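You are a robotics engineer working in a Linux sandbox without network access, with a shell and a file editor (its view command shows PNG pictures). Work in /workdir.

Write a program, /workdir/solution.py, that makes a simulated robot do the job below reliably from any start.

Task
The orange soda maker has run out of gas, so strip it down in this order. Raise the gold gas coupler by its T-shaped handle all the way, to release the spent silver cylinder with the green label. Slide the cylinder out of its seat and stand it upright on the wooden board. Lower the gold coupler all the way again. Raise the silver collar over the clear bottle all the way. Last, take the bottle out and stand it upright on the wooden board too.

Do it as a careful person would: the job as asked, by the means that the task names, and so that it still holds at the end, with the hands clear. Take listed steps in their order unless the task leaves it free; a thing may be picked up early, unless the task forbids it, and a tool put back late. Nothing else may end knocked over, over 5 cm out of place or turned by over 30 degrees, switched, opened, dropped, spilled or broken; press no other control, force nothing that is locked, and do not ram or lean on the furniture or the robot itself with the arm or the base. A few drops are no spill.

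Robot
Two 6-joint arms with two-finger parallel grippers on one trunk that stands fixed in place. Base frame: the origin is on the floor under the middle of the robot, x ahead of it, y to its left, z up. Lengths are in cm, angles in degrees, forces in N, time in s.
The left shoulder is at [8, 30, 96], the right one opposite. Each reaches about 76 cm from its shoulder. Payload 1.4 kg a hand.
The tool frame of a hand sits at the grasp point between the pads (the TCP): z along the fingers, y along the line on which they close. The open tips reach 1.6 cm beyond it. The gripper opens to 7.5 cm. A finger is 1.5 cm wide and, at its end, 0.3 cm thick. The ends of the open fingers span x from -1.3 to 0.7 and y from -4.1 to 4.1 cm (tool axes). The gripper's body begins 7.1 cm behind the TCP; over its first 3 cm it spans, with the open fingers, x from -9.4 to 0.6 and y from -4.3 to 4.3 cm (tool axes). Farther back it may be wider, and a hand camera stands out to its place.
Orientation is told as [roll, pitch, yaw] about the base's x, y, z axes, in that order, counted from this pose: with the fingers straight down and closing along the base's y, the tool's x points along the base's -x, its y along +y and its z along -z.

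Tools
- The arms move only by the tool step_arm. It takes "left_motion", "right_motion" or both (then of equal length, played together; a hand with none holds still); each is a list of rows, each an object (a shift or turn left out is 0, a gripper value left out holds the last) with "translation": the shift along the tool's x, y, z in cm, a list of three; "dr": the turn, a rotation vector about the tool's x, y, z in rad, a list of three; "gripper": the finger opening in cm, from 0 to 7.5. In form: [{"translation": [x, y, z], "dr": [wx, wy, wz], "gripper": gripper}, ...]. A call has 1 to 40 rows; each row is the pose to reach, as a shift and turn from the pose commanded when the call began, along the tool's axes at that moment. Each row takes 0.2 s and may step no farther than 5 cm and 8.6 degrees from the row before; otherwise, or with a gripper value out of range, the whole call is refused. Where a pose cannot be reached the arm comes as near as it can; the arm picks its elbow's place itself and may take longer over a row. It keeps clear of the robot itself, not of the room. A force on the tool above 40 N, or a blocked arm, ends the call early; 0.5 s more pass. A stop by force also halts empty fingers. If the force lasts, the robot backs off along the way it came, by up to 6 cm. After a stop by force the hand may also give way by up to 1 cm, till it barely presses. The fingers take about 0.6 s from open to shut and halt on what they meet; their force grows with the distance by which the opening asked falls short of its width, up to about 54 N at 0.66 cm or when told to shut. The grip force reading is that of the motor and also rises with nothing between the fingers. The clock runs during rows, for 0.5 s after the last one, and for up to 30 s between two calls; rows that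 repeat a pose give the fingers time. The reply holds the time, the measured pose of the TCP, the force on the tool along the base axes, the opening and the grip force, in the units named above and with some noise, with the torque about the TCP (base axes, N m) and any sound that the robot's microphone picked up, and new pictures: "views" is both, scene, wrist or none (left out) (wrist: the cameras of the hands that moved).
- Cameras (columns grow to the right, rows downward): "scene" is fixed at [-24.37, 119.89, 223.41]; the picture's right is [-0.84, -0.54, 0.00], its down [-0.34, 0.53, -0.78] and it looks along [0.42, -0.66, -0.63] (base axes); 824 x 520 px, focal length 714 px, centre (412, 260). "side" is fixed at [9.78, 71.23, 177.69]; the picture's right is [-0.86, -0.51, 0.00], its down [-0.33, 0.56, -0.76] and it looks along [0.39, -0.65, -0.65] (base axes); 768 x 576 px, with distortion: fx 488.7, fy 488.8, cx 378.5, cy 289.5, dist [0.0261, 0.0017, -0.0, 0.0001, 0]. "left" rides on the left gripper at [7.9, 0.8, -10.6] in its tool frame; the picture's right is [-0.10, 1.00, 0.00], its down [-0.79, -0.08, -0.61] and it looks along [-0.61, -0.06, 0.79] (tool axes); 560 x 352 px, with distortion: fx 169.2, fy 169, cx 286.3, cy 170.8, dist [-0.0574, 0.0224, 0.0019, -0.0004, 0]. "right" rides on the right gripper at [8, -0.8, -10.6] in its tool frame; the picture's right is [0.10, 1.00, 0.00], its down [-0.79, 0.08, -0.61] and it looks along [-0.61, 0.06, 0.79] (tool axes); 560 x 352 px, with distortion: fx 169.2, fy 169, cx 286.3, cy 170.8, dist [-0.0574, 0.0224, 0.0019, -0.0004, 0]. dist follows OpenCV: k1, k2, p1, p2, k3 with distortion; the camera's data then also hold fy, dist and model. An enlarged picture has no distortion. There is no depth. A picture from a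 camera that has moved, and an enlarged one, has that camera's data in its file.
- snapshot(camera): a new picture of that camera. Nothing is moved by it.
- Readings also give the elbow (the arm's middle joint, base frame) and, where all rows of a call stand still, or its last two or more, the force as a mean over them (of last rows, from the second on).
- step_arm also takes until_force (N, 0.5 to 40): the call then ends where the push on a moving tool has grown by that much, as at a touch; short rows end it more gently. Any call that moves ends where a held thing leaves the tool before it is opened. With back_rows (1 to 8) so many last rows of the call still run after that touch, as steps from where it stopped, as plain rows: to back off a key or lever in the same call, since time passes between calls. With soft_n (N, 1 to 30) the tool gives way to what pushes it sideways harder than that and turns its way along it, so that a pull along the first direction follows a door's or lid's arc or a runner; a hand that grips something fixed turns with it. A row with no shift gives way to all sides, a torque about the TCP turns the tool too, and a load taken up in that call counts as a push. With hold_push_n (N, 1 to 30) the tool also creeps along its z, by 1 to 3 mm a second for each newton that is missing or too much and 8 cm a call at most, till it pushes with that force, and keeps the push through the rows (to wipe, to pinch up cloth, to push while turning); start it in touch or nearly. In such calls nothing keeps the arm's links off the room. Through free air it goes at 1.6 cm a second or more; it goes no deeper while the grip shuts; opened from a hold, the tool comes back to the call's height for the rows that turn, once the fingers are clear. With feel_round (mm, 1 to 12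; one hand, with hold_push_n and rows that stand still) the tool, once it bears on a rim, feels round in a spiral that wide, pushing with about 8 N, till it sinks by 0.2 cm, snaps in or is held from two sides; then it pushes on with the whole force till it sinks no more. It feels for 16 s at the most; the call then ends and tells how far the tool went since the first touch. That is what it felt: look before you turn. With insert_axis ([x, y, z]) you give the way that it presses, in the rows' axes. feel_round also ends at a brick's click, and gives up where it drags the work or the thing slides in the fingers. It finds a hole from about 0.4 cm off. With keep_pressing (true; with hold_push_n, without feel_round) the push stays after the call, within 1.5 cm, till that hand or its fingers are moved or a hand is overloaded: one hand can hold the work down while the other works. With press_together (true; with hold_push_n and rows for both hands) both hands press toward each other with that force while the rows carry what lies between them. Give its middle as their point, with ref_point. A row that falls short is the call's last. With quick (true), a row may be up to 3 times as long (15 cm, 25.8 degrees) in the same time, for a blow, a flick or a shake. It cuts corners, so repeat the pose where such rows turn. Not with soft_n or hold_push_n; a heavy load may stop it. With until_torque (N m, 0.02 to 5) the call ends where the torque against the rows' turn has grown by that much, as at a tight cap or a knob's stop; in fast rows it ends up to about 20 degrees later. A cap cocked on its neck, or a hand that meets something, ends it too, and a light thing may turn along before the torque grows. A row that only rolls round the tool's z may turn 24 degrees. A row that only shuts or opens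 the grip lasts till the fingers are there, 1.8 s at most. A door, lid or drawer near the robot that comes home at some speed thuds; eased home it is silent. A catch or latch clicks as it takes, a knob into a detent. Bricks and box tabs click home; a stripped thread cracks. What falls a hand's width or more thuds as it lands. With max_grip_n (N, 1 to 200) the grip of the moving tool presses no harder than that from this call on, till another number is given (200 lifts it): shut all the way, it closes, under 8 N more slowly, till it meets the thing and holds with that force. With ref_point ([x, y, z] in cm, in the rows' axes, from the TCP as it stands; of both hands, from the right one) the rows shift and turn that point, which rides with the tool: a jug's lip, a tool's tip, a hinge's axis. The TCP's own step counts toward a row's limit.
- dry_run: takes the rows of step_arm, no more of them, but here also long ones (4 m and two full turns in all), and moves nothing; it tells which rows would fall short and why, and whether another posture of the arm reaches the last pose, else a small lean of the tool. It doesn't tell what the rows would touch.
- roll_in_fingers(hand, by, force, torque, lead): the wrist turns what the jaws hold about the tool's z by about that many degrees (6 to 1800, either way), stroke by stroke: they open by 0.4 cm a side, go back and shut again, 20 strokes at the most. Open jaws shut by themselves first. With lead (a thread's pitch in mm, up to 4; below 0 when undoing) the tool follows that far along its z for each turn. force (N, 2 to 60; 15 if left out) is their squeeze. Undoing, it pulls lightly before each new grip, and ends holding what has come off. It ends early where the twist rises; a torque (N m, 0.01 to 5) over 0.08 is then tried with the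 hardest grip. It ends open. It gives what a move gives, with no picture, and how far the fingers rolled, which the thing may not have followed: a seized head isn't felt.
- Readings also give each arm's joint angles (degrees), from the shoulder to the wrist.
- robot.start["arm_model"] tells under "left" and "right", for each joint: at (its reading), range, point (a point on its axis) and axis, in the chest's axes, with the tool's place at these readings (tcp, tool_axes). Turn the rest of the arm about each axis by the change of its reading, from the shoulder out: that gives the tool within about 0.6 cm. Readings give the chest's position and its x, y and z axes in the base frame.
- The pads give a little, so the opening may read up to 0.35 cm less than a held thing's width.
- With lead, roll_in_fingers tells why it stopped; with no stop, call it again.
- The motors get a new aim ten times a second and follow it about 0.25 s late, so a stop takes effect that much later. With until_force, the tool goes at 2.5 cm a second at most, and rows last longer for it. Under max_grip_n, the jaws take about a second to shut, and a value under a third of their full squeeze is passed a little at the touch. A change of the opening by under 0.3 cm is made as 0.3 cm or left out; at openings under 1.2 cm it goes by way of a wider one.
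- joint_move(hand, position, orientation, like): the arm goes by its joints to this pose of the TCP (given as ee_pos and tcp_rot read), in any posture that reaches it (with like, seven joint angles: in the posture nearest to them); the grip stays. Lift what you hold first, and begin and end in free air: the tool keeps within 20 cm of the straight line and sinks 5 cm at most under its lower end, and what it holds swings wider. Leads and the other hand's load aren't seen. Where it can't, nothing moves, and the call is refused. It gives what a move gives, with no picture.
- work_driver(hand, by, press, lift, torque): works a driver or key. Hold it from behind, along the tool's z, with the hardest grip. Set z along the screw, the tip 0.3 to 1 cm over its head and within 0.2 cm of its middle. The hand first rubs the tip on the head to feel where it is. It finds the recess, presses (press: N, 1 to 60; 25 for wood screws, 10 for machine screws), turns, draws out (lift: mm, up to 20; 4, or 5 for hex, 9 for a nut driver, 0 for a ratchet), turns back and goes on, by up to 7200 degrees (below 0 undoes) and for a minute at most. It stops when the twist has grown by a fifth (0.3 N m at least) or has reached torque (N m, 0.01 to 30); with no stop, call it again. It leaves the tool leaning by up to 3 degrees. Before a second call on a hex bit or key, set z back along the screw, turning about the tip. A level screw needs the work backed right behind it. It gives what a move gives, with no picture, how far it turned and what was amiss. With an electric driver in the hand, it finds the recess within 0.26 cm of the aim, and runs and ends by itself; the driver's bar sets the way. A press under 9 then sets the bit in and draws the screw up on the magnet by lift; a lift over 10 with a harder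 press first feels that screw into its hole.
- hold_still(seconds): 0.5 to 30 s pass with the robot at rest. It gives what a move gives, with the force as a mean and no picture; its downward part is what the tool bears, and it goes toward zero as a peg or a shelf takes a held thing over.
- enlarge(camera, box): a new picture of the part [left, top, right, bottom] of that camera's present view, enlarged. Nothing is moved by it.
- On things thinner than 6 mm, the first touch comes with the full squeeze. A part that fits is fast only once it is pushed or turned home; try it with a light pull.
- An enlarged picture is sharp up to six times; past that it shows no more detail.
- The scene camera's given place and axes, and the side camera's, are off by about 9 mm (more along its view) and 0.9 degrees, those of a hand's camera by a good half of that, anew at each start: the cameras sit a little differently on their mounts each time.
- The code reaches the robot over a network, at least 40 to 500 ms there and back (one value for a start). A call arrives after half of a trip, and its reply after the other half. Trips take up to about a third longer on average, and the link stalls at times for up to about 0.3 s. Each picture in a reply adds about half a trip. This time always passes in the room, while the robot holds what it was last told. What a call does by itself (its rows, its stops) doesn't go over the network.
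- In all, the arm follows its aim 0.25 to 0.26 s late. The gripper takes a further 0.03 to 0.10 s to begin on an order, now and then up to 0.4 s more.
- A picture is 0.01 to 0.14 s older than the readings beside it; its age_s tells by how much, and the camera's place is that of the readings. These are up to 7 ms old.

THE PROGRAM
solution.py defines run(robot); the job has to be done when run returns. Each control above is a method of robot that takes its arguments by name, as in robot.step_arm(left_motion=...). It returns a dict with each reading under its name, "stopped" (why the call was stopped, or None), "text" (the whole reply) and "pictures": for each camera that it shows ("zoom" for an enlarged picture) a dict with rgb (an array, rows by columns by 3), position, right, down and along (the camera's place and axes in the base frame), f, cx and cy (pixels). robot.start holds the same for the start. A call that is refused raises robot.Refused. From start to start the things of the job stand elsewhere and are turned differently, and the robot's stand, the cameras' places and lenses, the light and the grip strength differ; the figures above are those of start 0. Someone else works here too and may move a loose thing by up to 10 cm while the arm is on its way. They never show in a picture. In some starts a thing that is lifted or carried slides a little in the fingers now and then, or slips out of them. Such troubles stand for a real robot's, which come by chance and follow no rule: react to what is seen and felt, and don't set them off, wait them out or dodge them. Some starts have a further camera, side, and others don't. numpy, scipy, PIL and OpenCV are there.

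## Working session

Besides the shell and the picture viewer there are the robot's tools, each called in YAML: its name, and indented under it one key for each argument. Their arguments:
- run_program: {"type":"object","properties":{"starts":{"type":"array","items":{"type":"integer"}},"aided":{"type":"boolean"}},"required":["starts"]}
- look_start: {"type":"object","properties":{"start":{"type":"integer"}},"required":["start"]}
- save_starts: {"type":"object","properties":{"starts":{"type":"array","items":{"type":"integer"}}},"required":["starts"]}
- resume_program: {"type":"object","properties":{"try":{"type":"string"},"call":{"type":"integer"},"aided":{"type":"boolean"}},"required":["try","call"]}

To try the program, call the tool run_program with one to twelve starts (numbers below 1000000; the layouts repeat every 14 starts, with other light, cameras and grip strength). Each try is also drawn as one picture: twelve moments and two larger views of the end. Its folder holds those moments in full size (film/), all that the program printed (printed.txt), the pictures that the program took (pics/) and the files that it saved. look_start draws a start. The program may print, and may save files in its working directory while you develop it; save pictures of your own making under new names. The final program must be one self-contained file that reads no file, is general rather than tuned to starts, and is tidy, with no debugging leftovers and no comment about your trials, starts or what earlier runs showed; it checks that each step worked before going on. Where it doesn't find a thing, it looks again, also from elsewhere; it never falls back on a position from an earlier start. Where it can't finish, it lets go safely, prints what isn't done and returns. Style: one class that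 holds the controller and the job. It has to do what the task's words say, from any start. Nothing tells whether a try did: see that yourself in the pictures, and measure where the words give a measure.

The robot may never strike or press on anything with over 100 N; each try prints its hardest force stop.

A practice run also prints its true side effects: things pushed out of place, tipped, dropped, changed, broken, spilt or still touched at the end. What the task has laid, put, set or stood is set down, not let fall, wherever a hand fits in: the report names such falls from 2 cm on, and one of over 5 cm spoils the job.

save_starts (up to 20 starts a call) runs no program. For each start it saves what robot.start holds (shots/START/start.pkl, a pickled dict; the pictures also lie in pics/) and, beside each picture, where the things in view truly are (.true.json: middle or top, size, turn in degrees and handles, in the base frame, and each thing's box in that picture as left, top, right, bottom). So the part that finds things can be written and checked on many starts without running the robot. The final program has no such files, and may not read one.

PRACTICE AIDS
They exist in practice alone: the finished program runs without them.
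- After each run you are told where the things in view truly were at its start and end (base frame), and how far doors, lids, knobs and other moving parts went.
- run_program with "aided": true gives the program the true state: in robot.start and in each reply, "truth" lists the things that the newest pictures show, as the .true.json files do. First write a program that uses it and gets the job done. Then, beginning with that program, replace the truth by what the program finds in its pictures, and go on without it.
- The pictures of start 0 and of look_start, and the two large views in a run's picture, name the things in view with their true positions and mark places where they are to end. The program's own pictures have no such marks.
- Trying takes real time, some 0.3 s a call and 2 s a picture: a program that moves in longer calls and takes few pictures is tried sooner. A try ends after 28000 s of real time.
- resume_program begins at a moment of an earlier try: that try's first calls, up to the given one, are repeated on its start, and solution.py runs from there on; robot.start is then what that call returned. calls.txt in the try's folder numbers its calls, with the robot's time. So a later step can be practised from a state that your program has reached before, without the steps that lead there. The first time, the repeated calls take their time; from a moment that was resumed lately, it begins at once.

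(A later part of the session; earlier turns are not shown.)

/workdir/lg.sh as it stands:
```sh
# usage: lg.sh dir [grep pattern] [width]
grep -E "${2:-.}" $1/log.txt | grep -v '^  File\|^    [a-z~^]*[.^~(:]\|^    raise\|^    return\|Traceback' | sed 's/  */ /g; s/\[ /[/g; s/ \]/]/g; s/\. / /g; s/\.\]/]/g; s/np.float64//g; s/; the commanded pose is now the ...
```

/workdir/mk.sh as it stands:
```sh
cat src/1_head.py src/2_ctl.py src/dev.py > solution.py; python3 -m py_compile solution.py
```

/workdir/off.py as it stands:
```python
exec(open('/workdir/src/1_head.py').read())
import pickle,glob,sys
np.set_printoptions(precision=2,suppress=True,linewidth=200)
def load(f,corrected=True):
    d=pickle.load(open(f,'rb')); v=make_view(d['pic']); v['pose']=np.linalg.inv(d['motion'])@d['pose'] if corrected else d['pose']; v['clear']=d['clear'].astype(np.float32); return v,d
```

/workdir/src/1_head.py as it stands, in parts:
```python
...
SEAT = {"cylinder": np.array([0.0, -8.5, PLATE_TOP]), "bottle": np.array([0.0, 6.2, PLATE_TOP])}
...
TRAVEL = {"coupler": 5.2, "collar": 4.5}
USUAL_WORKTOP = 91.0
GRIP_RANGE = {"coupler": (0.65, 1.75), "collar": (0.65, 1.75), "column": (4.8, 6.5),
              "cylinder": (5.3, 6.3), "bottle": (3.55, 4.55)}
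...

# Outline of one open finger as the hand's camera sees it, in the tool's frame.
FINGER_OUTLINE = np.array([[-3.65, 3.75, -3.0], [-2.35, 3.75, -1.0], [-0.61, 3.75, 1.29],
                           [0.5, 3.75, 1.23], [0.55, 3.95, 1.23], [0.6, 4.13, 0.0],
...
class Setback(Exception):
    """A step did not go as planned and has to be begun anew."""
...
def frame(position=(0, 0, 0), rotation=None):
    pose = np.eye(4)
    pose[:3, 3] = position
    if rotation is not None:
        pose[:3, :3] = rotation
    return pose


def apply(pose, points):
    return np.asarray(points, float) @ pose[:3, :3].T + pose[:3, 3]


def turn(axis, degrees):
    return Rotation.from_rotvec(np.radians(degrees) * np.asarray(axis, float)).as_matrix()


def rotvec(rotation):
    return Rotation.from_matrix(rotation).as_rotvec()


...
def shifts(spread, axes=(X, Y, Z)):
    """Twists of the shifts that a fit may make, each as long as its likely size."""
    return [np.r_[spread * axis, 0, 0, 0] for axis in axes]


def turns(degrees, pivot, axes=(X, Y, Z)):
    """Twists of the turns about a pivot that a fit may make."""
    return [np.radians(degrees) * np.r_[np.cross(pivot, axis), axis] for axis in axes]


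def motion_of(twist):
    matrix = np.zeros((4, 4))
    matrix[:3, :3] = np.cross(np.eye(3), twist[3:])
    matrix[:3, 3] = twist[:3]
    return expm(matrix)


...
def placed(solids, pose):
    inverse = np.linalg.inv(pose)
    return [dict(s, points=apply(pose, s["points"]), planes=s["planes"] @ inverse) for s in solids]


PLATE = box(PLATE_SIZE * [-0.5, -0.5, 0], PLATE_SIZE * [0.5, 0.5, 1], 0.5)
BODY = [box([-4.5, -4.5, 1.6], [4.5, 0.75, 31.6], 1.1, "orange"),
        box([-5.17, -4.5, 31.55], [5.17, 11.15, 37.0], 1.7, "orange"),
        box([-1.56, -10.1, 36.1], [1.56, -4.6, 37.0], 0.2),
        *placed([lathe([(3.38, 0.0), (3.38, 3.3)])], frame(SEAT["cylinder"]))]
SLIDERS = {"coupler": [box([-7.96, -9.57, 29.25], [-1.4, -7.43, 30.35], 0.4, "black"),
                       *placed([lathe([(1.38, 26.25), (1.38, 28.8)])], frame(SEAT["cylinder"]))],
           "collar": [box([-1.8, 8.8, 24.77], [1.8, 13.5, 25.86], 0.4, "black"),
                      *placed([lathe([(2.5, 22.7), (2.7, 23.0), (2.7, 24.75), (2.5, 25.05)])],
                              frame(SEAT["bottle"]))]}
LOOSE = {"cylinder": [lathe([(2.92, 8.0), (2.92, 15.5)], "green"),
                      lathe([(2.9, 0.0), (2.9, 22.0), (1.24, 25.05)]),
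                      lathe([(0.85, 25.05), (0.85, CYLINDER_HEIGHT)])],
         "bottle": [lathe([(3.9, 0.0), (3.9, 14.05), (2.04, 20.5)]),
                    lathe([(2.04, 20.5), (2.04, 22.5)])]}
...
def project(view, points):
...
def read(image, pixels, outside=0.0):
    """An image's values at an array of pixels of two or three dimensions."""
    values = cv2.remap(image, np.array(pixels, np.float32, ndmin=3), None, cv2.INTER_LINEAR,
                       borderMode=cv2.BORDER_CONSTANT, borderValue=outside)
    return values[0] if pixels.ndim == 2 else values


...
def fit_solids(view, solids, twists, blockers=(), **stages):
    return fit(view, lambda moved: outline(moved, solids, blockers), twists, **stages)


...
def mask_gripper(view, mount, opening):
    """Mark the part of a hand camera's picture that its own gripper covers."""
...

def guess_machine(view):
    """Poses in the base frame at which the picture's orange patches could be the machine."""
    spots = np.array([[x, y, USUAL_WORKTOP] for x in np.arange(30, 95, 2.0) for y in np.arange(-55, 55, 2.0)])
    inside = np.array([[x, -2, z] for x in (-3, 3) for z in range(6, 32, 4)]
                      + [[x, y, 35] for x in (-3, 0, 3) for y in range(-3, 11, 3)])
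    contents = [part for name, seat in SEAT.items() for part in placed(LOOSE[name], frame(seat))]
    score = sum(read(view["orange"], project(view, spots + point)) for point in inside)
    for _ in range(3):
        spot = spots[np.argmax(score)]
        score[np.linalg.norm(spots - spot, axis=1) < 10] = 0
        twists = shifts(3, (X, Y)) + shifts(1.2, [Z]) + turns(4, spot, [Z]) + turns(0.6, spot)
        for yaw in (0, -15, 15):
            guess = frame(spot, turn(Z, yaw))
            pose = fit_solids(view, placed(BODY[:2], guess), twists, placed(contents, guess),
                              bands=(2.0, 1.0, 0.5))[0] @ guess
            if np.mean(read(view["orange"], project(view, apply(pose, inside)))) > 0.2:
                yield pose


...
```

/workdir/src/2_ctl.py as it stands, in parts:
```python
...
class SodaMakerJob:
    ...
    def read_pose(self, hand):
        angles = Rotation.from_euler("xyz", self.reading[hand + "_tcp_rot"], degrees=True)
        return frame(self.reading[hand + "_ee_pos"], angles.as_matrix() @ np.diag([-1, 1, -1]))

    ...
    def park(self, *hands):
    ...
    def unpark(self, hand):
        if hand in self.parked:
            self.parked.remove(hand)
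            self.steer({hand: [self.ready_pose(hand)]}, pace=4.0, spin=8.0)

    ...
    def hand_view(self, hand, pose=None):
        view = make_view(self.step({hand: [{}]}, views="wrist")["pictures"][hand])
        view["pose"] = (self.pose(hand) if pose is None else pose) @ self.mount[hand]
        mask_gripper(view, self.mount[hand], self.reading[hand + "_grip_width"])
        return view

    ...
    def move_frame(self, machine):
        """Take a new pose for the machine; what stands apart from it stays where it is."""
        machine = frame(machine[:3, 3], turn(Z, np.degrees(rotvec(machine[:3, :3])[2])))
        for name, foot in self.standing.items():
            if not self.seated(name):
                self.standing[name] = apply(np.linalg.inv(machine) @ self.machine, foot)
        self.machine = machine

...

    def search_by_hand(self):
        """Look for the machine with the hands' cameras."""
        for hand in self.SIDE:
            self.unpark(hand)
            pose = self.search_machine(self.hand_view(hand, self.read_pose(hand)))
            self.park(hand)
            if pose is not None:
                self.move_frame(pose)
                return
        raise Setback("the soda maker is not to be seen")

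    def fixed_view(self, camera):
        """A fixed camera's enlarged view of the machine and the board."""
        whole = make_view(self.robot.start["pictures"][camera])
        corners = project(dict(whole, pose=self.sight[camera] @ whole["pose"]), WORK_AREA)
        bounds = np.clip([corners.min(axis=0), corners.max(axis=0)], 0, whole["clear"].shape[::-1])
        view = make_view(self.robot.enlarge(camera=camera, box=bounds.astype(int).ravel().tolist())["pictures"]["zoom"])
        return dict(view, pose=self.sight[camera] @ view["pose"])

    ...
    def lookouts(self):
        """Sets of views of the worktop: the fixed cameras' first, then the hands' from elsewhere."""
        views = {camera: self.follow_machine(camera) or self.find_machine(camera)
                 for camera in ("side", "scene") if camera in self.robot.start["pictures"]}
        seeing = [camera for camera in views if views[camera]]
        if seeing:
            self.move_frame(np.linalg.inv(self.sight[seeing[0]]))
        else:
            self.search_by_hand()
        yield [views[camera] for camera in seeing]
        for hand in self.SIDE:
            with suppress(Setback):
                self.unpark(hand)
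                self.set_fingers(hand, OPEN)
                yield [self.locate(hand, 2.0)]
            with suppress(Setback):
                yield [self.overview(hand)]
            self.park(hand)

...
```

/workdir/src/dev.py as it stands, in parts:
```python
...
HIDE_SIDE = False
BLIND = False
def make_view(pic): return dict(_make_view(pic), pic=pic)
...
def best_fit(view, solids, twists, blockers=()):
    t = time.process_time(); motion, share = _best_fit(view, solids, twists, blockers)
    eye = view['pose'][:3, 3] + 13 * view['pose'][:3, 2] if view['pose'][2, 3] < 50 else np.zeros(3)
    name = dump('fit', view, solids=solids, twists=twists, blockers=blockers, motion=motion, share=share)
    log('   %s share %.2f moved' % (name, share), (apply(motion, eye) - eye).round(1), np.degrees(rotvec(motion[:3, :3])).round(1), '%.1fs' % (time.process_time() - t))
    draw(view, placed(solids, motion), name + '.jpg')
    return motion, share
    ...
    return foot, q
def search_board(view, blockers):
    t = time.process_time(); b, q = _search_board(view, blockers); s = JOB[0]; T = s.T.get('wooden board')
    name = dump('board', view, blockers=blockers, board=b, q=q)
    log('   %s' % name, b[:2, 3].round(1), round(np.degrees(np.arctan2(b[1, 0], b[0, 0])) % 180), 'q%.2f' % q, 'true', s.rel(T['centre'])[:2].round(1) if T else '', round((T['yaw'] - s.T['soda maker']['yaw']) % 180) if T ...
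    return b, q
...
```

run_program:
  starts: [2,3,5,8,9,13]
  aided: true

```text
start 2: the program ran to its end; ended at 22 s after 7 calls; force stops 0; side effects: none; picture: runs/037_start2/film.png
truly, at the start (base frame, cm): gas coupler middle [60.7, -17.5, 121.3], slid to -0.0 (shut 0.0, open 5.2); gas cylinder middle [63.0, -17.5, 106.2], turned 180.0 degrees; wooden board middle [63.0, 23.4, 92.1], turned 2.0 degrees; soda maker collar middle [63.0, -1.6, 116.6], slid to 4.5 (shut 0.0, open 4.5); soda bottle middle [63.0, -2.8, 103.8], turned 180.0 degrees; dish cloth middle [58.2, -53.2, 91.1], its own corners [[48.8, -43.4, 91.1], [48.3, -62.1, 91.1], [67.1, -62.7, 91.1], [67.6, -44.1, 91.1]], 100% lying open; candle drawer middle [70.4, -42.0, 76.9], slid to 0.0 (shut 0.0, open 41.0); ice drawer middle [73.0, -43.0, 95.5], slid to 0.0 (shut 0.0, open 14.0); ice button middle [67.5, -37.0, 113.0], slid to -0.0 (shut 0.0, open 0.2); soda maker middle [63.0, -9.0, 109.5], turned 180.0 degrees; cutlery drawer middle [70.7, 23.0, 77.1], slid to 0.0 (shut 0.0, open 41.0); milk jug middle [65.3, 52.1, 96.0], turned -80.0 degrees
truly, at the end (base frame, cm): gas coupler middle [60.7, -17.5, 121.3], slid to -0.0 (shut 0.0, open 5.2); gas cylinder middle [63.0, -17.5, 106.2], turned 180.0 degrees; wooden board middle [63.0, 23.4, 92.1], turned 2.0 degrees; soda maker collar middle [63.0, -1.6, 116.6], slid to 4.5 (shut 0.0, open 4.5); soda bottle middle [63.0, -2.8, 103.8], turned 180.0 degrees
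truly, parts that move: gas coupler slides from 0 (shut) to 52 (open) mm: -0 at the start, -0 to -0 on the way, -0 at the end; soda maker collar slides from 0 (shut) to 45 (open) mm: 45 at the start, 45 to 45 on the way, 45 at the end; candle drawer slides from 0 (shut) to 410 (open) mm: 0 at the start, 0 to 0 on the way, 0 at the end; ice drawer slides from 0 (shut) to 140 (open) mm: 0 at the start, 0 to 0 on the way, 0 at the end; ice button slides from 0 (shut) to 2 (open) mm: -0 at the start, -0 to -0 on the way, -0 at the end; cutlery drawer slides from 0 (shut) to 410 (open) mm: 0 at the start, 0 to 0 on the way, 0 at the end

start 3: the program ran to its end; ended at 21 s after 7 calls; force stops 0; side effects: none; picture: runs/037_start3/film.png
truly, at the start (base frame, cm): gas coupler middle [60.7, -17.5, 121.3], slid to -0.0 (shut 0.0, open 5.2); gas cylinder middle [63.0, -17.5, 106.2], turned 180.0 degrees; wooden board middle [62.1, 24.8, 92.1], turned -180.0 degrees; soda maker collar middle [63.0, -1.6, 116.6], slid to 4.5 (shut 0.0, open 4.5); soda bottle middle [63.0, -2.8, 103.8], turned 180.0 degrees; dish cloth middle [58.2, -53.2, 91.1], its own corners [[48.8, -43.4, 91.1], [48.3, -62.1, 91.1], [67.1, -62.7, 91.1], [67.6, -44.1, 91.1]], 100% lying open; candle drawer middle [70.4, -42.0, 76.9], slid to 0.0 (shut 0.0, open 41.0); ice drawer middle [73.0, -43.0, 95.5], slid to 0.0 (shut 0.0, open 14.0); ice button middle [67.5, -37.0, 113.0], slid to -0.0 (shut 0.0, open 0.2); soda maker middle [63.0, -9.0, 109.5], turned 180.0 degrees; cutlery drawer middle [70.7, 23.0, 77.1], slid to 0.0 (shut 0.0, open 41.0); milk jug middle [65.3, 52.1, 96.0], turned -80.0 degrees
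truly, at the end (base frame, cm): gas coupler middle [60.7, -17.5, 121.3], slid to -0.0 (shut 0.0, open 5.2); gas cylinder middle [63.0, -17.5, 106.2], turned 180.0 degrees; wooden board middle [62.1, 24.8, 92.1], turned -180.0 degrees; soda maker collar middle [63.0, -1.6, 116.6], slid to 4.5 (shut 0.0, open 4.5); soda bottle middle [63.0, -2.8, 103.8], turned 180.0 degrees
truly, parts that move: gas coupler slides from 0 (shut) to 52 (open) mm: -0 at the start, -0 to -0 on the way, -0 at the end; soda maker collar slides from 0 (shut) to 45 (open) mm: 45 at the start, 45 to 45 on the way, 45 at the end; candle drawer slides from 0 (shut) to 410 (open) mm: 0 at the start, 0 to 0 on the way, 0 at the end; ice drawer slides from 0 (shut) to 140 (open) mm: 0 at the start, 0 to 0 on the way, 0 at the end; ice button slides from 0 (shut) to 2 (open) mm: -0 at the start, -0 to -0 on the way, -0 at the end; cutlery drawer slides from 0 (shut) to 410 (open) mm: 0 at the start, 0 to 0 on the way, 0 at the end

start 5: the program ran to its end; ended at 21 s after 7 calls; force stops 0; side effects: none; picture: runs/037_start5/film.png
truly, at the start (base frame, cm): gas coupler middle [60.7, -12.5, 121.3], slid to -0.0 (shut 0.0, open 5.2); gas cylinder middle [63.0, -12.5, 106.2], turned 180.0 degrees; wooden board middle [63.3, 30.1, 92.1], turned 87.0 degrees; soda maker collar middle [63.0, 3.4, 116.6], slid to 4.5 (shut 0.0, open 4.5); soda bottle middle [63.0, 2.2, 103.8], turned 180.0 degrees; dish cloth middle [58.2, -48.2, 91.1], its own corners [[48.8, -38.4, 91.1], [48.3, -57.1, 91.1], [67.1, -57.7, 91.1], [67.6, -39.1, 91.1]], 100% lying open; cutlery drawer middle [70.7, 28.0, 77.1], slid to 0.0 (shut 0.0, open 41.0); candle drawer middle [70.4, -37.0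, 76.9], slid to 0.0 (shut 0.0, open 41.0); ice drawer middle [73.0, -38.0, 95.5], slid to 0.0 (shut 0.0, open 14.0); ice button middle [67.5, -32.0, 113.0], slid to -0.0 (shut 0.0, open 0.2); milk jug middle [65.3, 57.1, 96.0], turned -80.0 degrees; wrapping drawer middle [70.7, 28.0, 61.2], slid to 0.0 (shut 0.0, open 41.0); soda maker middle [63.0, -4.0, 109.5], turned 180.0 degrees; ice maker middle [84.0, -38.0, 104.5], turned -90.0 degrees
truly, at the end (base frame, cm): gas coupler middle [60.7, -12.5, 121.3], slid to -0.0 (shut 0.0, open 5.2); gas cylinder middle [63.0, -12.5, 106.2], turned 180.0 degrees; wooden board middle [63.3, 30.1, 92.1], turned 87.0 degrees; soda maker collar middle [63.0, 3.4, 116.6], slid to 4.5 (shut 0.0, open 4.5); soda bottle middle [63.0, 2.2, 103.8], turned 180.0 degrees
truly, parts that move: gas coupler slides from 0 (shut) to 52 (open) mm: -0 at the start, -0 to -0 on the way, -0 at the end; soda maker collar slides from 0 (shut) to 45 (open) mm: 45 at the start, 45 to 45 on the way, 45 at the end; cutlery drawer slides from 0 (shut) to 410 (open) mm: 0 at the start, 0 to 0 on the way, 0 at the end; candle drawer slides from 0 (shut) to 410 (open) mm: 0 at the start, 0 to 0 on the way, 0 at the end; ice drawer slides from 0 (shut) to 140 (open) mm: 0 at the start, 0 to 0 on the way, 0 at the end; ice button slides from 0 (shut) to 2 (open) mm: -0 at the start, -0 to -0 on the way, -0 at the end; wrapping drawer slides from 0 (shut) to 410 (open) mm: 0 at the start, 0 to 0 on the way, 0 at the end

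start 8: the program ran to its end; ended at 22 s after 7 calls; force stops 0; side effects: none; picture: runs/037_start8/film.png
truly, at the start (base frame, cm): gas coupler middle [60.7, -22.5, 121.3], slid to -0.0 (shut 0.0, open 5.2); gas cylinder middle [63.0, -22.5, 106.2], turned 180.0 degrees; wooden board middle [60.6, 20.7, 92.1], turned -90.0 degrees; soda maker collar middle [63.0, -6.6, 116.6], slid to 4.5 (shut 0.0, open 4.5); soda bottle middle [63.0, -7.8, 103.8], turned 180.0 degrees; milk jug middle [65.3, 47.1, 96.0], turned -80.0 degrees; dish cloth middle [58.2, -58.2, 91.1], its own corners [[48.8, -48.4, 91.1], [48.3, -67.1, 91.1], [67.1, -67.7, 91.1], [67.6, -49.1, 91.1]], 100% lying open; cutlery drawer middle [70.7, 18.0, 77.1], slid to 0.0 (shut 0.0, open 41.0); soda maker middle [63.0, -14.0, 109.5], turned 180.0 degrees; candle drawer middle [70.4, -47.0, 76.9], slid to 0.0 (shut 0.0, open 41.0); ice drawer middle [73.0, -48.0, 95.5], slid to 0.0 (shut 0.0, open 14.0); ice button middle [67.5, -42.0, 113.0], slid to -0.0 (shut 0.0, open 0.2); wrapping drawer middle [70.7, 18.0, 61.2], slid to 0.0 (shut 0.0, open 41.0)
truly, at the end (base frame, cm): gas coupler middle [60.7, -22.5, 121.3], slid to -0.0 (shut 0.0, open 5.2); gas cylinder middle [63.0, -22.5, 106.2], turned 180.0 degrees; wooden board middle [60.6, 20.7, 92.1], turned -90.0 degrees; soda maker collar middle [63.0, -6.6, 116.6], slid to 4.5 (shut 0.0, open 4.5); soda bottle middle [63.0, -7.8, 103.8], turned 180.0 degrees
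truly, parts that move: gas coupler slides from 0 (shut) to 52 (open) mm: -0 at the start, -0 to -0 on the way, -0 at the end; soda maker collar slides from 0 (shut) to 45 (open) mm: 45 at the start, 45 to 45 on the way, 45 at the end; cutlery drawer slides from 0 (shut) to 410 (open) mm: 0 at the start, 0 to 0 on the way, 0 at the end; candle drawer slides from 0 (shut) to 410 (open) mm: 0 at the start, 0 to 0 on the way, 0 at the end; ice drawer slides from 0 (shut) to 140 (open) mm: 0 at the start, 0 to 0 on the way, 0 at the end; ice button slides from 0 (shut) to 2 (open) mm: -0 at the start, -0 to -0 on the way, -0 at the end; wrapping drawer slides from 0 (shut) to 410 (open) mm: 0 at the start, 0 to 0 on the way, 0 at the end; fizz button slides from 0 (shut) to 2 (open) mm: -0 at the start, -0 to -0 on the way, -0 at the end

start 9: the program ran to its end; ended at 21 s after 7 calls; force stops 0; side effects: none; picture: runs/037_start9/film.png
truly, at the start (base frame, cm): gas coupler middle [50.7, -17.5, 121.3], slid to -0.0 (shut 0.0, open 5.2); gas cylinder middle [53.0, -17.5, 106.2], turned 180.0 degrees; wooden board middle [52.9, 25.5, 92.1], turned 89.0 degrees; soda maker collar middle [53.0, -1.6, 116.6], slid to 4.5 (shut 0.0, open 4.5); soda bottle middle [53.0, -2.8, 103.8], turned 180.0 degrees; dish cloth middle [48.2, -53.2, 91.1], its own corners [[38.8, -43.4, 91.1], [38.3, -62.1, 91.1], [57.1, -62.7, 91.1], [57.6, -44.1, 91.1]], 100% lying open; cutlery drawer middle [60.7, 23.0, 77.1], slid to 0.0 (shut 0.0, open 41.0); candle drawer middle [60.4, -42.0, 76.9], slid to 0.0 (shut 0.0, open 41.0); milk jug middle [55.3, 52.1, 96.0], turned -80.0 degrees; ice drawer middle [63.0, -43.0, 95.5], slid to 0.0 (shut 0.0, open 14.0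); ice button middle [57.5, -37.0, 113.0], slid to -0.0 (shut 0.0, open 0.2); soda maker middle [53.0, -9.0, 109.5], turned 180.0 degrees; wrapping drawer middle [60.7, 23.0, 61.2], slid to 0.0 (shut 0.0, open 41.0); ice maker middle [74.0, -43.0, 104.5], turned -90.0 degrees
truly, at the end (base frame, cm): gas coupler middle [50.7, -17.5, 121.3], slid to -0.0 (shut 0.0, open 5.2); gas cylinder middle [53.0, -17.5, 106.2], turned 180.0 degrees; wooden board middle [52.9, 25.5, 92.1], turned 89.0 degrees; soda maker collar middle [53.0, -1.6, 116.6], slid to 4.5 (shut 0.0, open 4.5); soda bottle middle [53.0, -2.8, 103.8], turned 180.0 degrees; dish cloth middle [48.2, -53.2, 91.1], its own corners [[38.8, -43.4, 91.1], [38.3, -62.1, 91.1], [57.1, -62.7, 91.1], [57.6, -44.1, 91.1]], 100% lying open; milk jug middle [55.3, 52.1, 96.0], turned -80.0 degrees
truly, parts that move: gas coupler slides from 0 (shut) to 52 (open) mm: -0 at the start, -0 to -0 on the way, -0 at the end; soda maker collar slides from 0 (shut) to 45 (open) mm: 45 at the start, 45 to 45 on the way, 45 at the end; cutlery drawer slides from 0 (shut) to 410 (open) mm: 0 at the start, 0 to 0 on the way, 0 at the end; candle drawer slides from 0 (shut) to 410 (open) mm: 0 at the start, 0 to 0 on the way, 0 at the end; ice drawer slides from 0 (shut) to 140 (open) mm: 0 at the start, 0 to 0 on the way, 0 at the end; ice button slides from 0 (shut) to 2 (open) mm: -0 at the start, -0 to -0 on the way, -0 at the end; wrapping drawer slides from 0 (shut) to 410 (open) mm: 0 at the start, 0 to 0 on the way, 0 at the end; fizz button slides from 0 (shut) to 2 (open) mm: -0 at the start, -0 to -0 on the way, -0 at the end

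start 13: the program ran to its end; ended at 20 s after 7 calls; force stops 0; side effects: none; picture: runs/037_start13/film.png
truly, at the start (base frame, cm): gas coupler middle [60.7, -17.5, 121.3], slid to -0.0 (shut 0.0, open 5.2); gas cylinder middle [63.0, -17.5, 106.2], turned 180.0 degrees; wooden board middle [65.1, 24.5, 92.1], turned 99.0 degrees; soda maker collar middle [63.0, -1.6, 116.6], slid to 4.5 (shut 0.0, open 4.5); soda bottle middle [63.0, -2.8, 103.8], turned 180.0 degrees; dish cloth middle [58.2, -53.2, 91.1], its own corners [[48.8, -43.4, 91.1], [48.3, -62.1, 91.1], [67.1, -62.7, 91.1], [67.6, -44.1, 91.1]], 100% lying open; cutlery drawer middle [70.7, 23.0, 77.1], slid to 0.0 (shut 0.0, open 41.0); candle drawer middle [70.4, -42.0, 76.9], slid to 0.0 (shut 0.0, open 41.0); milk jug middle [65.3, 52.1, 96.0], turned -80.0 degrees; ice drawer middle [73.0, -43.0, 95.5], slid to 0.0 (shut 0.0, open 14.0); ice button middle [67.5, -37.0, 113.0], slid to -0.0 (shut 0.0, open 0.2); soda maker middle [63.0, -9.0, 109.5], turned 180.0 degrees; wrapping drawer middle [70.7, 23.0, 61.2], slid to 0.0 (shut 0.0, open 41.0)
truly, at the end (base frame, cm): gas coupler middle [60.7, -17.5, 121.3], slid to -0.0 (shut 0.0, open 5.2); gas cylinder middle [63.0, -17.5, 106.2], turned 180.0 degrees; wooden board middle [65.1, 24.5, 92.1], turned 99.0 degrees; soda maker collar middle [63.0, -1.6, 116.6], slid to 4.5 (shut 0.0, open 4.5); soda bottle middle [63.0, -2.8, 103.8], turned 180.0 degrees
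truly, parts that move: gas coupler slides from 0 (shut) to 52 (open) mm: -0 at the start, -0 to -0 on the way, -0 at the end; soda maker collar slides from 0 (shut) to 45 (open) mm: 45 at the start, 45 to 45 on the way, 45 at the end; cutlery drawer slides from 0 (shut) to 410 (open) mm: 0 at the start, 0 to 0 on the way, 0 at the end; candle drawer slides from 0 (shut) to 410 (open) mm: 0 at the start, 0 to 0 on the way, 0 at the end; ice drawer slides from 0 (shut) to 140 (open) mm: 0 at the start, 0 to 0 on the way, 0 at the end; ice button slides from 0 (shut) to 2 (open) mm: -0 at the start, -0 to -0 on the way, -0 at the end; wrapping drawer slides from 0 (shut) to 410 (open) mm: 0 at the start, 0 to 0 on the way, 0 at the end
```

```bash
cd /workdir && sh mk.sh && cat > t36.py <<'EOF'
exec(open('off.py').read())
from multiprocessing import Pool
ALL=[PLATE,*BODY,*SLIDERS['coupler'],*SLIDERS['collar'],*placed(LOOSE['cylinder'],frame(SEAT['cylinder']))]
W=3.0
def guesses(view):
    eye=view['pose'][:3,3]
    spots = np.array([[x, y, USUAL_WORKTOP] for x in np.arange(30, 95, 2.0) for y in np.arange(-55, 55, 2.0)])
    inside = np.array([[x, -2, z] for x in (-3, 3) for z in range(6, 32, 4)]
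                      + [[x, y, 35] for x in (-3, 0, 3) for y in range(-3, 11, 3)])
    contents = [part for name, seat in SEAT.items() for part in placed(LOOSE[name], frame(seat))]
    score = sum(read(view["orange"], project(view, spots + point)) for point in inside)
    for _ in range(3):
        spot = spots[np.argmax(score)]
        score[np.linalg.norm(spots - spot, axis=1) < 10] = 0
        twists = shifts(4, (X, Y)) + shifts(1.0, [Z]) + turns(4, spot, [Z]) + turns(W, eye)
        for yaw in (0,-15,15):
            guess = frame(spot, turn(Z, yaw))
            pose = fit_solids(view, placed(BODY[:2], guess), twists, placed(contents, guess), bands=(2.0, 1.0, 0.5))[0]@guess
            yield pose, np.mean(read(view["orange"], project(view, apply(pose, inside))))
def one(a):
    d,hand=a; D=pickle.load(open(d+'/ready.pkl','rb'))[hand]; t=D['truth']; t=t if isinstance(t,list) else t['things']
    t=np.array([x for x in t if x['name']=='soda maker'][0]['centre'])[:2]
    v=make_view(D['pic']); v['pose']=D['pose']@D['mount']; mask_gripper(v,D['mount'],7.5); out=[]; eye=v['pose'][:3,3]
    for p,o in guesses(v):
        m,s=best_fit(dict(v,pose=np.linalg.inv(p)@v['pose']),ALL,shifts(1.0)+turns(3,np.zeros(3),[Z])+turns(W/2,apply(np.linalg.inv(p),eye)))
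        p=p@m; tilt=np.cross(p[:3,2],Z); l=motion_of(np.r_[np.cross(eye,tilt),tilt])@p
        out.append([o,s,*(l[:2,3]-t),l[2,3]-91,np.degrees(rotvec(l[:3,:3]))[2],np.degrees(np.linalg.norm(tilt))])
    im=np.clip(np.exp(v['log'])-15,0,255).astype(np.uint8)
    return np.array(out),im
if __name__=='__main__':
    A=[(d,h) for d in sorted(glob.glob('runs/037*')) for h in('left','right')]
    R=Pool(2).map(one,A)
    for a,(r,_) in zip(A,R): print(a,r[np.argsort(-r[:,1])[:2]].round(2).tolist())
    cv2.imwrite('a.png',np.vstack([np.hstack([R[i][1],R[i+1][1]]) for i in (0,4)])[:,:,::-1])
EOF
python3 t36.py
```

```text
('runs/037_start13', 'left') [[0.62, 0.57, 14.01, -20.82, 0.56, -3.44, 6.37], [0.62, 0.54, 14.12, -21.09, -2.11, -5.06, 6.02]]
('runs/037_start13', 'right') [[0.42, 0.67, -0.27, 0.03, -0.07, 0.59, 3.85], [0.39, 0.67, -0.26, 0.02, -0.05, 0.33, 3.85]]
('runs/037_start2', 'left') [[0.58, 0.58, 15.88, -18.81, -0.12, -0.83, 2.87], [0.62, 0.58, 16.48, -19.48, -0.31, -2.86, 2.82]]
('runs/037_start2', 'right') [[0.53, 0.47, 19.82, 16.28, -0.87, 21.71, 5.66], [0.57, 0.44, 34.39, 23.9, -2.48, -16.86, 6.73]]
('runs/037_start3', 'left') [[0.63, 0.53, 15.79, -19.54, -0.56, -0.85, 3.94], [0.67, 0.52, 16.73, -20.64, -0.02, -3.28, 4.16]]
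('runs/037_start3', 'right') [[0.64, 0.44, 25.0, 20.89, -0.52, 20.39, 6.12], [0.64, 0.43, 11.79, 11.42, 1.5, 33.38, 4.0]]
('runs/037_start5', 'left') [[0.66, 0.51, 16.2, -18.09, 0.07, -2.9, 5.78], [0.74, 0.48, 21.82, -24.67, 0.41, 12.95, 10.99]]
('runs/037_start5', 'right') [[0.24, 0.57, 1.45, -0.52, -0.51, 5.03, 5.16], [0.22, 0.44, 16.54, 4.43, 0.71, -22.78, 7.24]]
('runs/037_start8', 'left') [[0.77, 0.5, 23.06, -42.31, -0.05, 10.51, 6.73], [0.59, 0.47, 8.9, -19.06, 0.82, -5.58, 2.53]]
('runs/037_start8', 'right') [[0.49, 0.64, 0.56, 0.24, 0.39, -0.03, 3.3], [0.63, 0.59, 0.04, 0.32, 0.61, 6.45, 3.67]]
('runs/037_start9', 'left') [[0.72, 0.48, 20.98, -36.57, 1.06, 13.65, 8.98], [0.71, 0.48, 20.91, -36.49, 0.12, 12.54, 8.66]]
('runs/037_start9', 'right') [[0.23, 0.47, 17.76, 15.94, -1.17, -11.24, 7.79], [0.23, 0.46, 17.7, 15.98, -2.05, -9.79, 7.2]]
```

View /workdir/a.png

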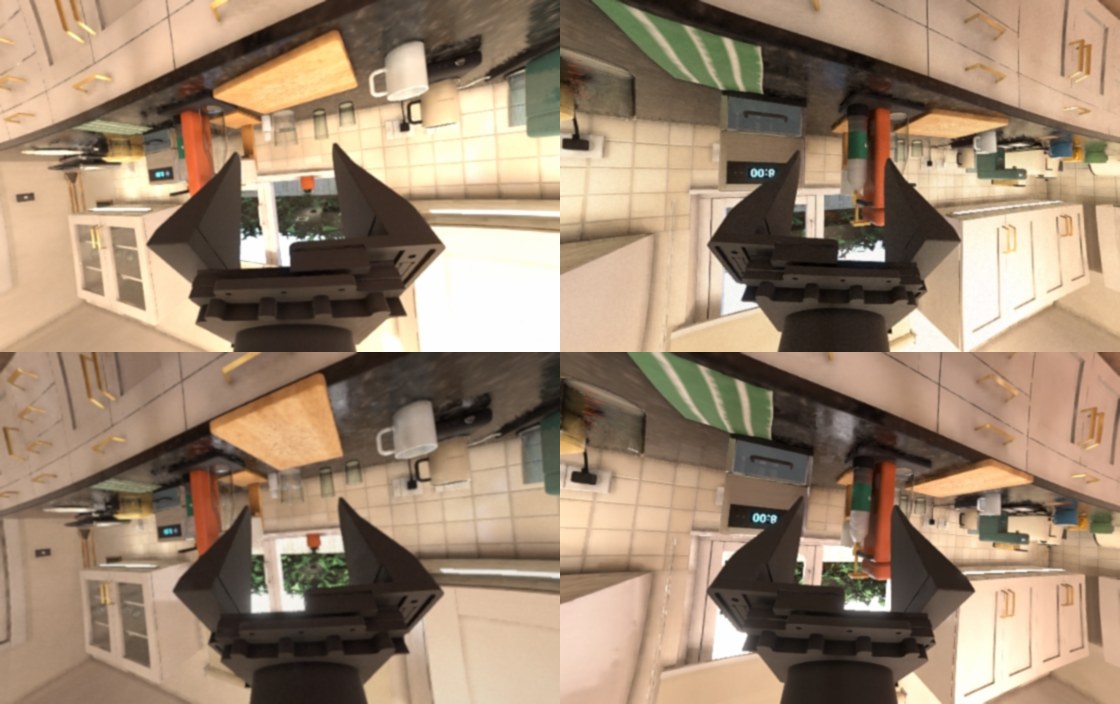

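```bash
cd /workdir && cat > t37.py <<'EOF'
exec(open('off.py').read())
from multiprocessing import Pool
ALL=[PLATE,*BODY,*SLIDERS['coupler'],*SLIDERS['collar'],*placed(LOOSE['cylinder'],frame(SEAT['cylinder']))]
spots = np.array([[x, y, USUAL_WORKTOP] for x in np.arange(30, 95, 2.0) for y in np.arange(-55, 55, 2.0)])
inside = np.array([[x, -2, z] for x in (-3, 3) for z in range(6, 32, 4)]
                  + [[x, y, 35] for x in (-3, 0, 3) for y in range(-3, 11, 3)])
def one(d):
    DD=pickle.load(open(d+'/ready.pkl','rb')); V=[]
    for hand,D in DD.items():
        t=D['truth']; t=t if isinstance(t,list) else t['things']
        t=np.array([x for x in t if x['name']=='soda maker'][0]['centre'])[:2]
        v=make_view(D['pic']); v['pose']=D['pose']@D['mount']; mask_gripper(v,D['mount'],7.5); V.append((v,D['pose']))
    score=np.prod([sum(read(v["orange"], project(v, spots + point)) for point in inside)/len(inside) for v,_ in V],axis=0)
    spot=spots[score.argmax()]; out=[d,spot[:2]-t,score.max().round(2)]
    for v,P in V:
        M=frame(spot); P=np.linalg.inv(M)@P
        m,s=best_fit(dict(v,pose=np.linalg.inv(M)@v['pose']),ALL,shifts(1.6)+turns(3.6,P[:3,3]))
        rel=np.linalg.inv(np.linalg.inv(m)@P)[:3,3]; true=np.linalg.inv(np.linalg.inv(frame([*t,91]))@M@P)[:3,3]
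        out+=[round(s,2),round(np.linalg.norm(rel)-np.linalg.norm(true),1),round(np.linalg.norm(rel-true),1)]
    return out
if __name__=='__main__':
    for r in Pool(2).map(one,sorted(glob.glob('runs/037*'))): print(*r)
EOF
python3 t37.py
```

```text
runs/037_start13 [-1.  0.] 0.12 0.73 0.4 2.5 0.67 -0.3 1.8
runs/037_start2 [-1.  0.] 0.16 0.83 2.3 2.8 0.65 -0.2 2.3
runs/037_start3 [-1.  0.] 0.16 0.77 2.6 2.8 0.64 0.0 2.5
runs/037_start5 [1. 1.] 0.04 0.76 1.4 2.8 0.61 0.7 0.9
runs/037_start8 [-3. -1.] 0.15 0.62 -0.5 3.0 0.64 0.5 1.6
runs/037_start9 [-1.  0.] 0.07 0.73 -1.6 2.3 0.73 0.4 0.9
```

```bash
cd /workdir && python3 - <<'EOF'
h=open('src/1_head.py').read()
a=h.index('def guess_machine(view):'); b=h.index('def search_board(')
h=h[:a]+'''def orangeness(view, points):
    """How orange the picture is, on average, over each set of points."""
    pixels = project(view, points.reshape(-1, 3)).reshape(*points.shape[:-1], 2)
    return read(view["orange"], pixels).mean(axis=-1)


def guess_machine(view):
    """Poses in the base frame at which the picture's orange patches could be the machine."""
    contents = [part for name, seat in SEAT.items() for part in placed(LOOSE[name], frame(seat))]
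    score = orangeness(view, WORKTOP_SPOTS[:, None] + BODY_POINTS)
    for _ in range(3):
        spot = WORKTOP_SPOTS[np.argmax(score)]
        score[np.linalg.norm(WORKTOP_SPOTS - spot, axis=1) < 10] = 0
        twists = shifts(3, (X, Y)) + shifts(1.2, [Z]) + turns(4, spot, [Z]) + turns(0.6, spot)
        for yaw in (0, -15, 15):
            guess = frame(spot, turn(Z, yaw))
            pose = fit_solids(view, placed(BODY[:2], guess), twists, placed(contents, guess),
                              bands=(2.0, 1.0, 0.5))[0] @ guess
            if orangeness(view, apply(pose, BODY_POINTS)) > 0.2:
                yield pose


'''+h[b:]
h=h.replace('''USUAL_WORKTOP = 91.0
''','''BODY_POINTS = np.array([[x, -2, z] for x in (-3, 3) for z in range(6, 32, 4)]
                       + [[x, y, 35] for x in (-3, 0, 3) for y in range(-3, 11, 3)])
''')
h=h.replace('''
# Outline of one open finger''','''# Where the machine is looked for, in the base frame.
WORKTOP_SPOTS = np.array([[x, y, 91.0] for x in range(30, 95, 2) for y in range(-55, 55, 2)])

# Outline of one open finger''')
open('src/1_head.py','w').write(h)
c=open('src/2_ctl.py').read()
a=c.index('    def search_by_hand(self):'); b=c.index('    def fixed_view(self, camera):')
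c=c[:a]+'''    def search_by_hand(self):
        """Take the machine to stand where the sights of both hands' cameras cross on something orange."""
        score = 1.0
        for hand in self.SIDE:
            self.unpark(hand)
            score *= orangeness(self.hand_view(hand, self.read_pose(hand)), WORKTOP_SPOTS[:, None] + BODY_POINTS)
        self.park(*self.SIDE)
        if score.max() < 0.02:
            raise Setback("the soda maker is not to be seen")
        self.move_frame(frame(WORKTOP_SPOTS[score.argmax()]))

'''+c[b:]
c=c.replace('''        else:
            self.search_by_hand()
''','''        elif self.machine is None:
            self.search_by_hand()
''')
open('src/2_ctl.py','w').write(c)
EOF
sed -i 's/^BLIND = False/BLIND = True/' src/dev.py; sh mk.sh; python3 -c "import solution"; sh lg.sh runs/036_start4 '^ +thing' 120 | head -24
```

```text
 thing092_31 cylinder at [-14 8.5 0] q0.58 true [-12.3 6.4 -0] 0.4s
 thing098_35 cylinder at [-14.3 4.6 0] q0.61 true [-12.3 6.4 -0] 0.4s
 thing100_38 cylinder at [-12.5 5.8 0] q0.67 true [-12.3 6.4 -0] 0.3s
 thing127_46 cylinder at [-6.5 39.9 2.2] q0.64 true [-4.2 39 2.2] 0.4s
 thing129_49 cylinder at [0.4 37.8 2.2] q0.18 true [-4.2 39 2.2] 0.2s
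 thing132_52 cylinder at [-1.1 50.7 2.2] q0.60 true [-4.2 39 2.2] 0.4s
 thing134_55 cylinder at [-4.1 39.9 2.2] q0.69 true [-4.2 39 2.2] 0.4s
 thing164_63 cylinder at [-6.2 39.5 2.2] q0.65 true [-4 38.7 2.2] 0.4s
 thing166_66 cylinder at [-2.6 32.3 2.2] q0.18 true [-4 38.7 2.2] 0.3s
 thing169_69 cylinder at [-5.6 37.7 2.2] q0.70 true [-4 38.7 2.2] 0.4s
 thing225_80 cylinder at [-6.3 39.1 2.2] q0.60 true [-3.4 38.1 2.2] 0.3s
 thing227_83 cylinder at [-4.2 38.8 2.2] q0.30 true [-3.4 38.1 2.2] 0.2s
 thing231_86 cylinder at [-4.8 36.4 2.2] q0.63 true [-3.4 38.1 2.2] 0.3s
 thing233_89 cylinder at [-1.2 41.2 2.2] q0.68 true [-3.4 38.1 2.2] 0.4s
 thing263_98 bottle at [-8.3 28 2.2] q0.71 true [-9.9 27.8 2.2] 0.3s
 thing263_99 cylinder at [-6.1 39.1 2.2] q0.59 true [-3.4 38.1 2.2] 0.3s
 thing265_102 cylinder at [2 41.8 2.2] q0.17 true [-3.4 38.1 2.2] 0.2s
 thing268_105 cylinder at [-4.6 36.7 2.2] q0.56 true [-3.4 38.1 2.2] 0.4s
 thing270_108 cylinder at [-3.4 37.6 2.2] q0.50 true [-3.4 38.1 2.2] 0.4s
 thing278_112 bottle at [-8.4 28 2.2] q0.74 true [-9.9 27.8 2.2] 0.3s
 thing278_113 cylinder at [-6.4 39 2.2] q0.56 true [-3.4 38.1 2.2] 0.3s
 thing280_116 cylinder at [4.1 42.6 2.2] q0.18 true [-3.4 38.1 2.2] 0.2s
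 thing283_119 cylinder at [-4.9 36.9 2.2] q0.60 true [-3.4 38.1 2.2] 0.4s
 thing285_122 cylinder at [-2.2 39.9 2.2] q0.50 true [-3.4 38.1 2.2] 0.4s
```

run_program:
  starts: [0,1]
  aided: true

```text
start 0: the program ran to its end; ended at 686 s after 278 calls; force stops 1, the hardest at 40 N; side effects: none; picture: runs/038_start0/film.png
truly, at the start (base frame, cm): gas coupler middle [60.7, -12.5, 121.3], slid to -0.0 (shut 0.0, open 5.2); gas cylinder middle [63.0, -12.5, 106.2], turned 180.0 degrees; wooden board middle [61.5, 29.6, 92.1], turned 94.0 degrees; soda maker collar middle [63.0, 3.4, 116.6], slid to 4.5 (shut 0.0, open 4.5); soda bottle middle [63.0, 2.2, 103.8], turned 180.0 degrees; dish cloth middle [58.2, -48.2, 91.1], its own corners [[48.8, -38.4, 91.1], [48.3, -57.1, 91.1], [67.1, -57.7, 91.1], [67.6, -39.1, 91.1]], 100% lying open; cutlery drawer middle [70.7, 28.0, 77.1], slid to 0.0 (shut 0.0, open 41.0); candle drawer middle [70.4, -37.0, 76.9], slid to 0.0 (shut 0.0, open 41.0); ice drawer middle [73.0, -38.0, 95.5], slid to 0.0 (shut 0.0, open 14.0); ice button middle [67.5, -32.0, 113.0], slid to -0.0 (shut 0.0, open 0.2); milk jug middle [65.3, 57.1, 96.0], turned -80.0 degrees; soda maker middle [63.0, -4.0, 109.5], turned 180.0 degrees; wrapping drawer middle [70.7, 28.0, 61.2], slid to 0.0 (shut 0.0, open 41.0); ice maker middle [84.0, -38.0, 104.5], turned -90.0 degrees
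truly, at the end (base frame, cm): gas coupler middle [60.8, -11.5, 121.3], slid to -0.0 (shut 0.0, open 5.2); gas cylinder middle [65.7, 36.8, 106.8], turned -168.0 degrees; wooden board middle [61.5, 29.6, 92.1], turned 94.0 degrees; soda maker collar middle [63.4, 4.5, 121.1], slid to 0.01 (shut 0.0, open 4.5); soda bottle middle [58.4, 22.6, 104.4], turned -174.0 degrees
truly, parts that move: gas coupler slides from 0 (shut) to 52 (open) mm: -0 at the start, -0 to 52 on the way, -0 at the end; soda maker collar slides from 0 (shut) to 45 (open) mm: 45 at the start, 0 to 45 on the way, 0.1 at the end; cutlery drawer slides from 0 (shut) to 410 (open) mm: 0 at the start, 0 to 0 on the way, 0 at the end; candle drawer slides from 0 (shut) to 410 (open) mm: 0 at the start, 0 to 0 on the way, 0 at the end; ice drawer slides from 0 (shut) to 140 (open) mm: 0 at the start, 0 to 0 on the way, 0 at the end; ice button slides from 0 (shut) to 2 (open) mm: -0 at the start, -0 to -0 on the way, -0 at the end; wrapping drawer slides from 0 (shut) to 410 (open) mm: 0 at the start, 0 to 0 on the way, 0 at the end; fizz button slides from 0 (shut) to 2 (open) mm: -0 at the start, -0 to -0 on the way, -0 at the end
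Setback: the cylinder does not stand where it was
Setback: the cylinder does not stand where it was
Setback: the cylinder is not to be seen standing
The soda maker is stripped down.

start 1: the program ran to its end; ended at 721 s after 269 calls; force stops 0; side effects: soda gas tipped; soda gas on the floor; soda gas was dropped, not set down; gas cylinder was let fall 100 cm into its place; picture: runs/038_start1/film.png
truly, at the start (base frame, cm): gas coupler middle [55.7, -17.5, 121.3], slid to -0.0 (shut 0.0, open 5.2); gas cylinder middle [58.0, -17.5, 106.2], turned 180.0 degrees; wooden board middle [56.6, 26.9, 92.1], turned 179.0 degrees; soda maker collar middle [58.0, -1.6, 116.6], slid to 4.5 (shut 0.0, open 4.5); soda bottle middle [58.0, -2.8, 103.8], turned 180.0 degrees; dish cloth middle [53.2, -53.2, 91.1], its own corners [[43.8, -43.4, 91.1], [43.3, -62.1, 91.1], [62.1, -62.7, 91.1], [62.6, -44.1, 91.1]], 100% lying open; cutlery drawer middle [65.7, 23.0, 77.1], slid to 0.0 (shut 0.0, open 41.0); candle drawer middle [65.4, -42.0, 76.9], slid to 0.0 (shut 0.0, open 41.0); ice drawer middle [68.0, -43.0, 95.5], slid to 0.0 (shut 0.0, open 14.0); soda maker middle [58.0, -9.0, 109.5], turned 180.0 degrees; ice button middle [62.5, -37.0, 113.0], slid to -0.0 (shut 0.0, open 0.2); milk jug middle [60.3, 52.1, 96.0], turned -80.0 degrees; wrapping drawer middle [65.7, 23.0, 61.2], slid to 0.0 (shut 0.0, open 41.0)
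truly, at the end (base frame, cm): gas coupler middle [55.2, -17.7, 126.4], slid to 5.2 (shut 0.0, open 5.2); wooden board middle [56.6, 26.9, 92.1], turned 179.0 degrees; soda maker collar middle [57.9, -1.9, 116.6], slid to 4.5 (shut 0.0, open 4.5); soda bottle middle [57.8, -3.1, 103.8], turned 179.0 degrees; dish cloth middle [53.2, -53.2, 91.1], its own corners [[43.8, -43.4, 91.1], [43.3, -62.1, 91.1], [62.1, -62.7, 91.1], [62.6, -44.1, 91.1]], 100% lying open
truly, parts that move: gas coupler slides from 0 (shut) to 52 (open) mm: -0 at the start, -0 to 52 on the way, 52 at the end; soda maker collar slides from 0 (shut) to 45 (open) mm: 45 at the start, 45 to 45 on the way, 45 at the end; cutlery drawer slides from 0 (shut) to 410 (open) mm: 0 at the start, 0 to 0 on the way, 0 at the end; candle drawer slides from 0 (shut) to 410 (open) mm: 0 at the start, 0 to 0 on the way, 0 at the end; ice drawer slides from 0 (shut) to 140 (open) mm: 0 at the start, 0 to 0 on the way, 0 at the end; ice button slides from 0 (shut) to 2 (open) mm: -0 at the start, -0 to -0 on the way, -0 at the end; wrapping drawer slides from 0 (shut) to 410 (open) mm: 0 at the start, 0 to 0 on the way, 0 at the end; fizz button slides from 0 (shut) to 2 (open) mm: -0 at the start, -0 to -0 on the way, -0 at the end
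Setback: a pose was out of reach
Setback: the cylinder is not to be seen standing
Setback: the cylinder is not to be seen standing
Setback: the cylinder is not to be seen standing
Setback: the cylinder is not to be seen standing
Setback: the cylinder is not to be seen standing
Setback: the cylinder is not to be seen standing
Setback: the cylinder is not to be seen standing
Setback: the cylinder is not to be seen standing
Setback: the cylinder is not to be seen standing
Setback: the cylinder is not to be seen standing
Setback: the cylinder is not to be seen standing
Setback: the cylinder is not to be seen standing
Setback: the cylinder is not to be seen standing
Not done: stand the cylinder on the board; lower the gas coupler; raise the collar; stand the bottle on the board
```

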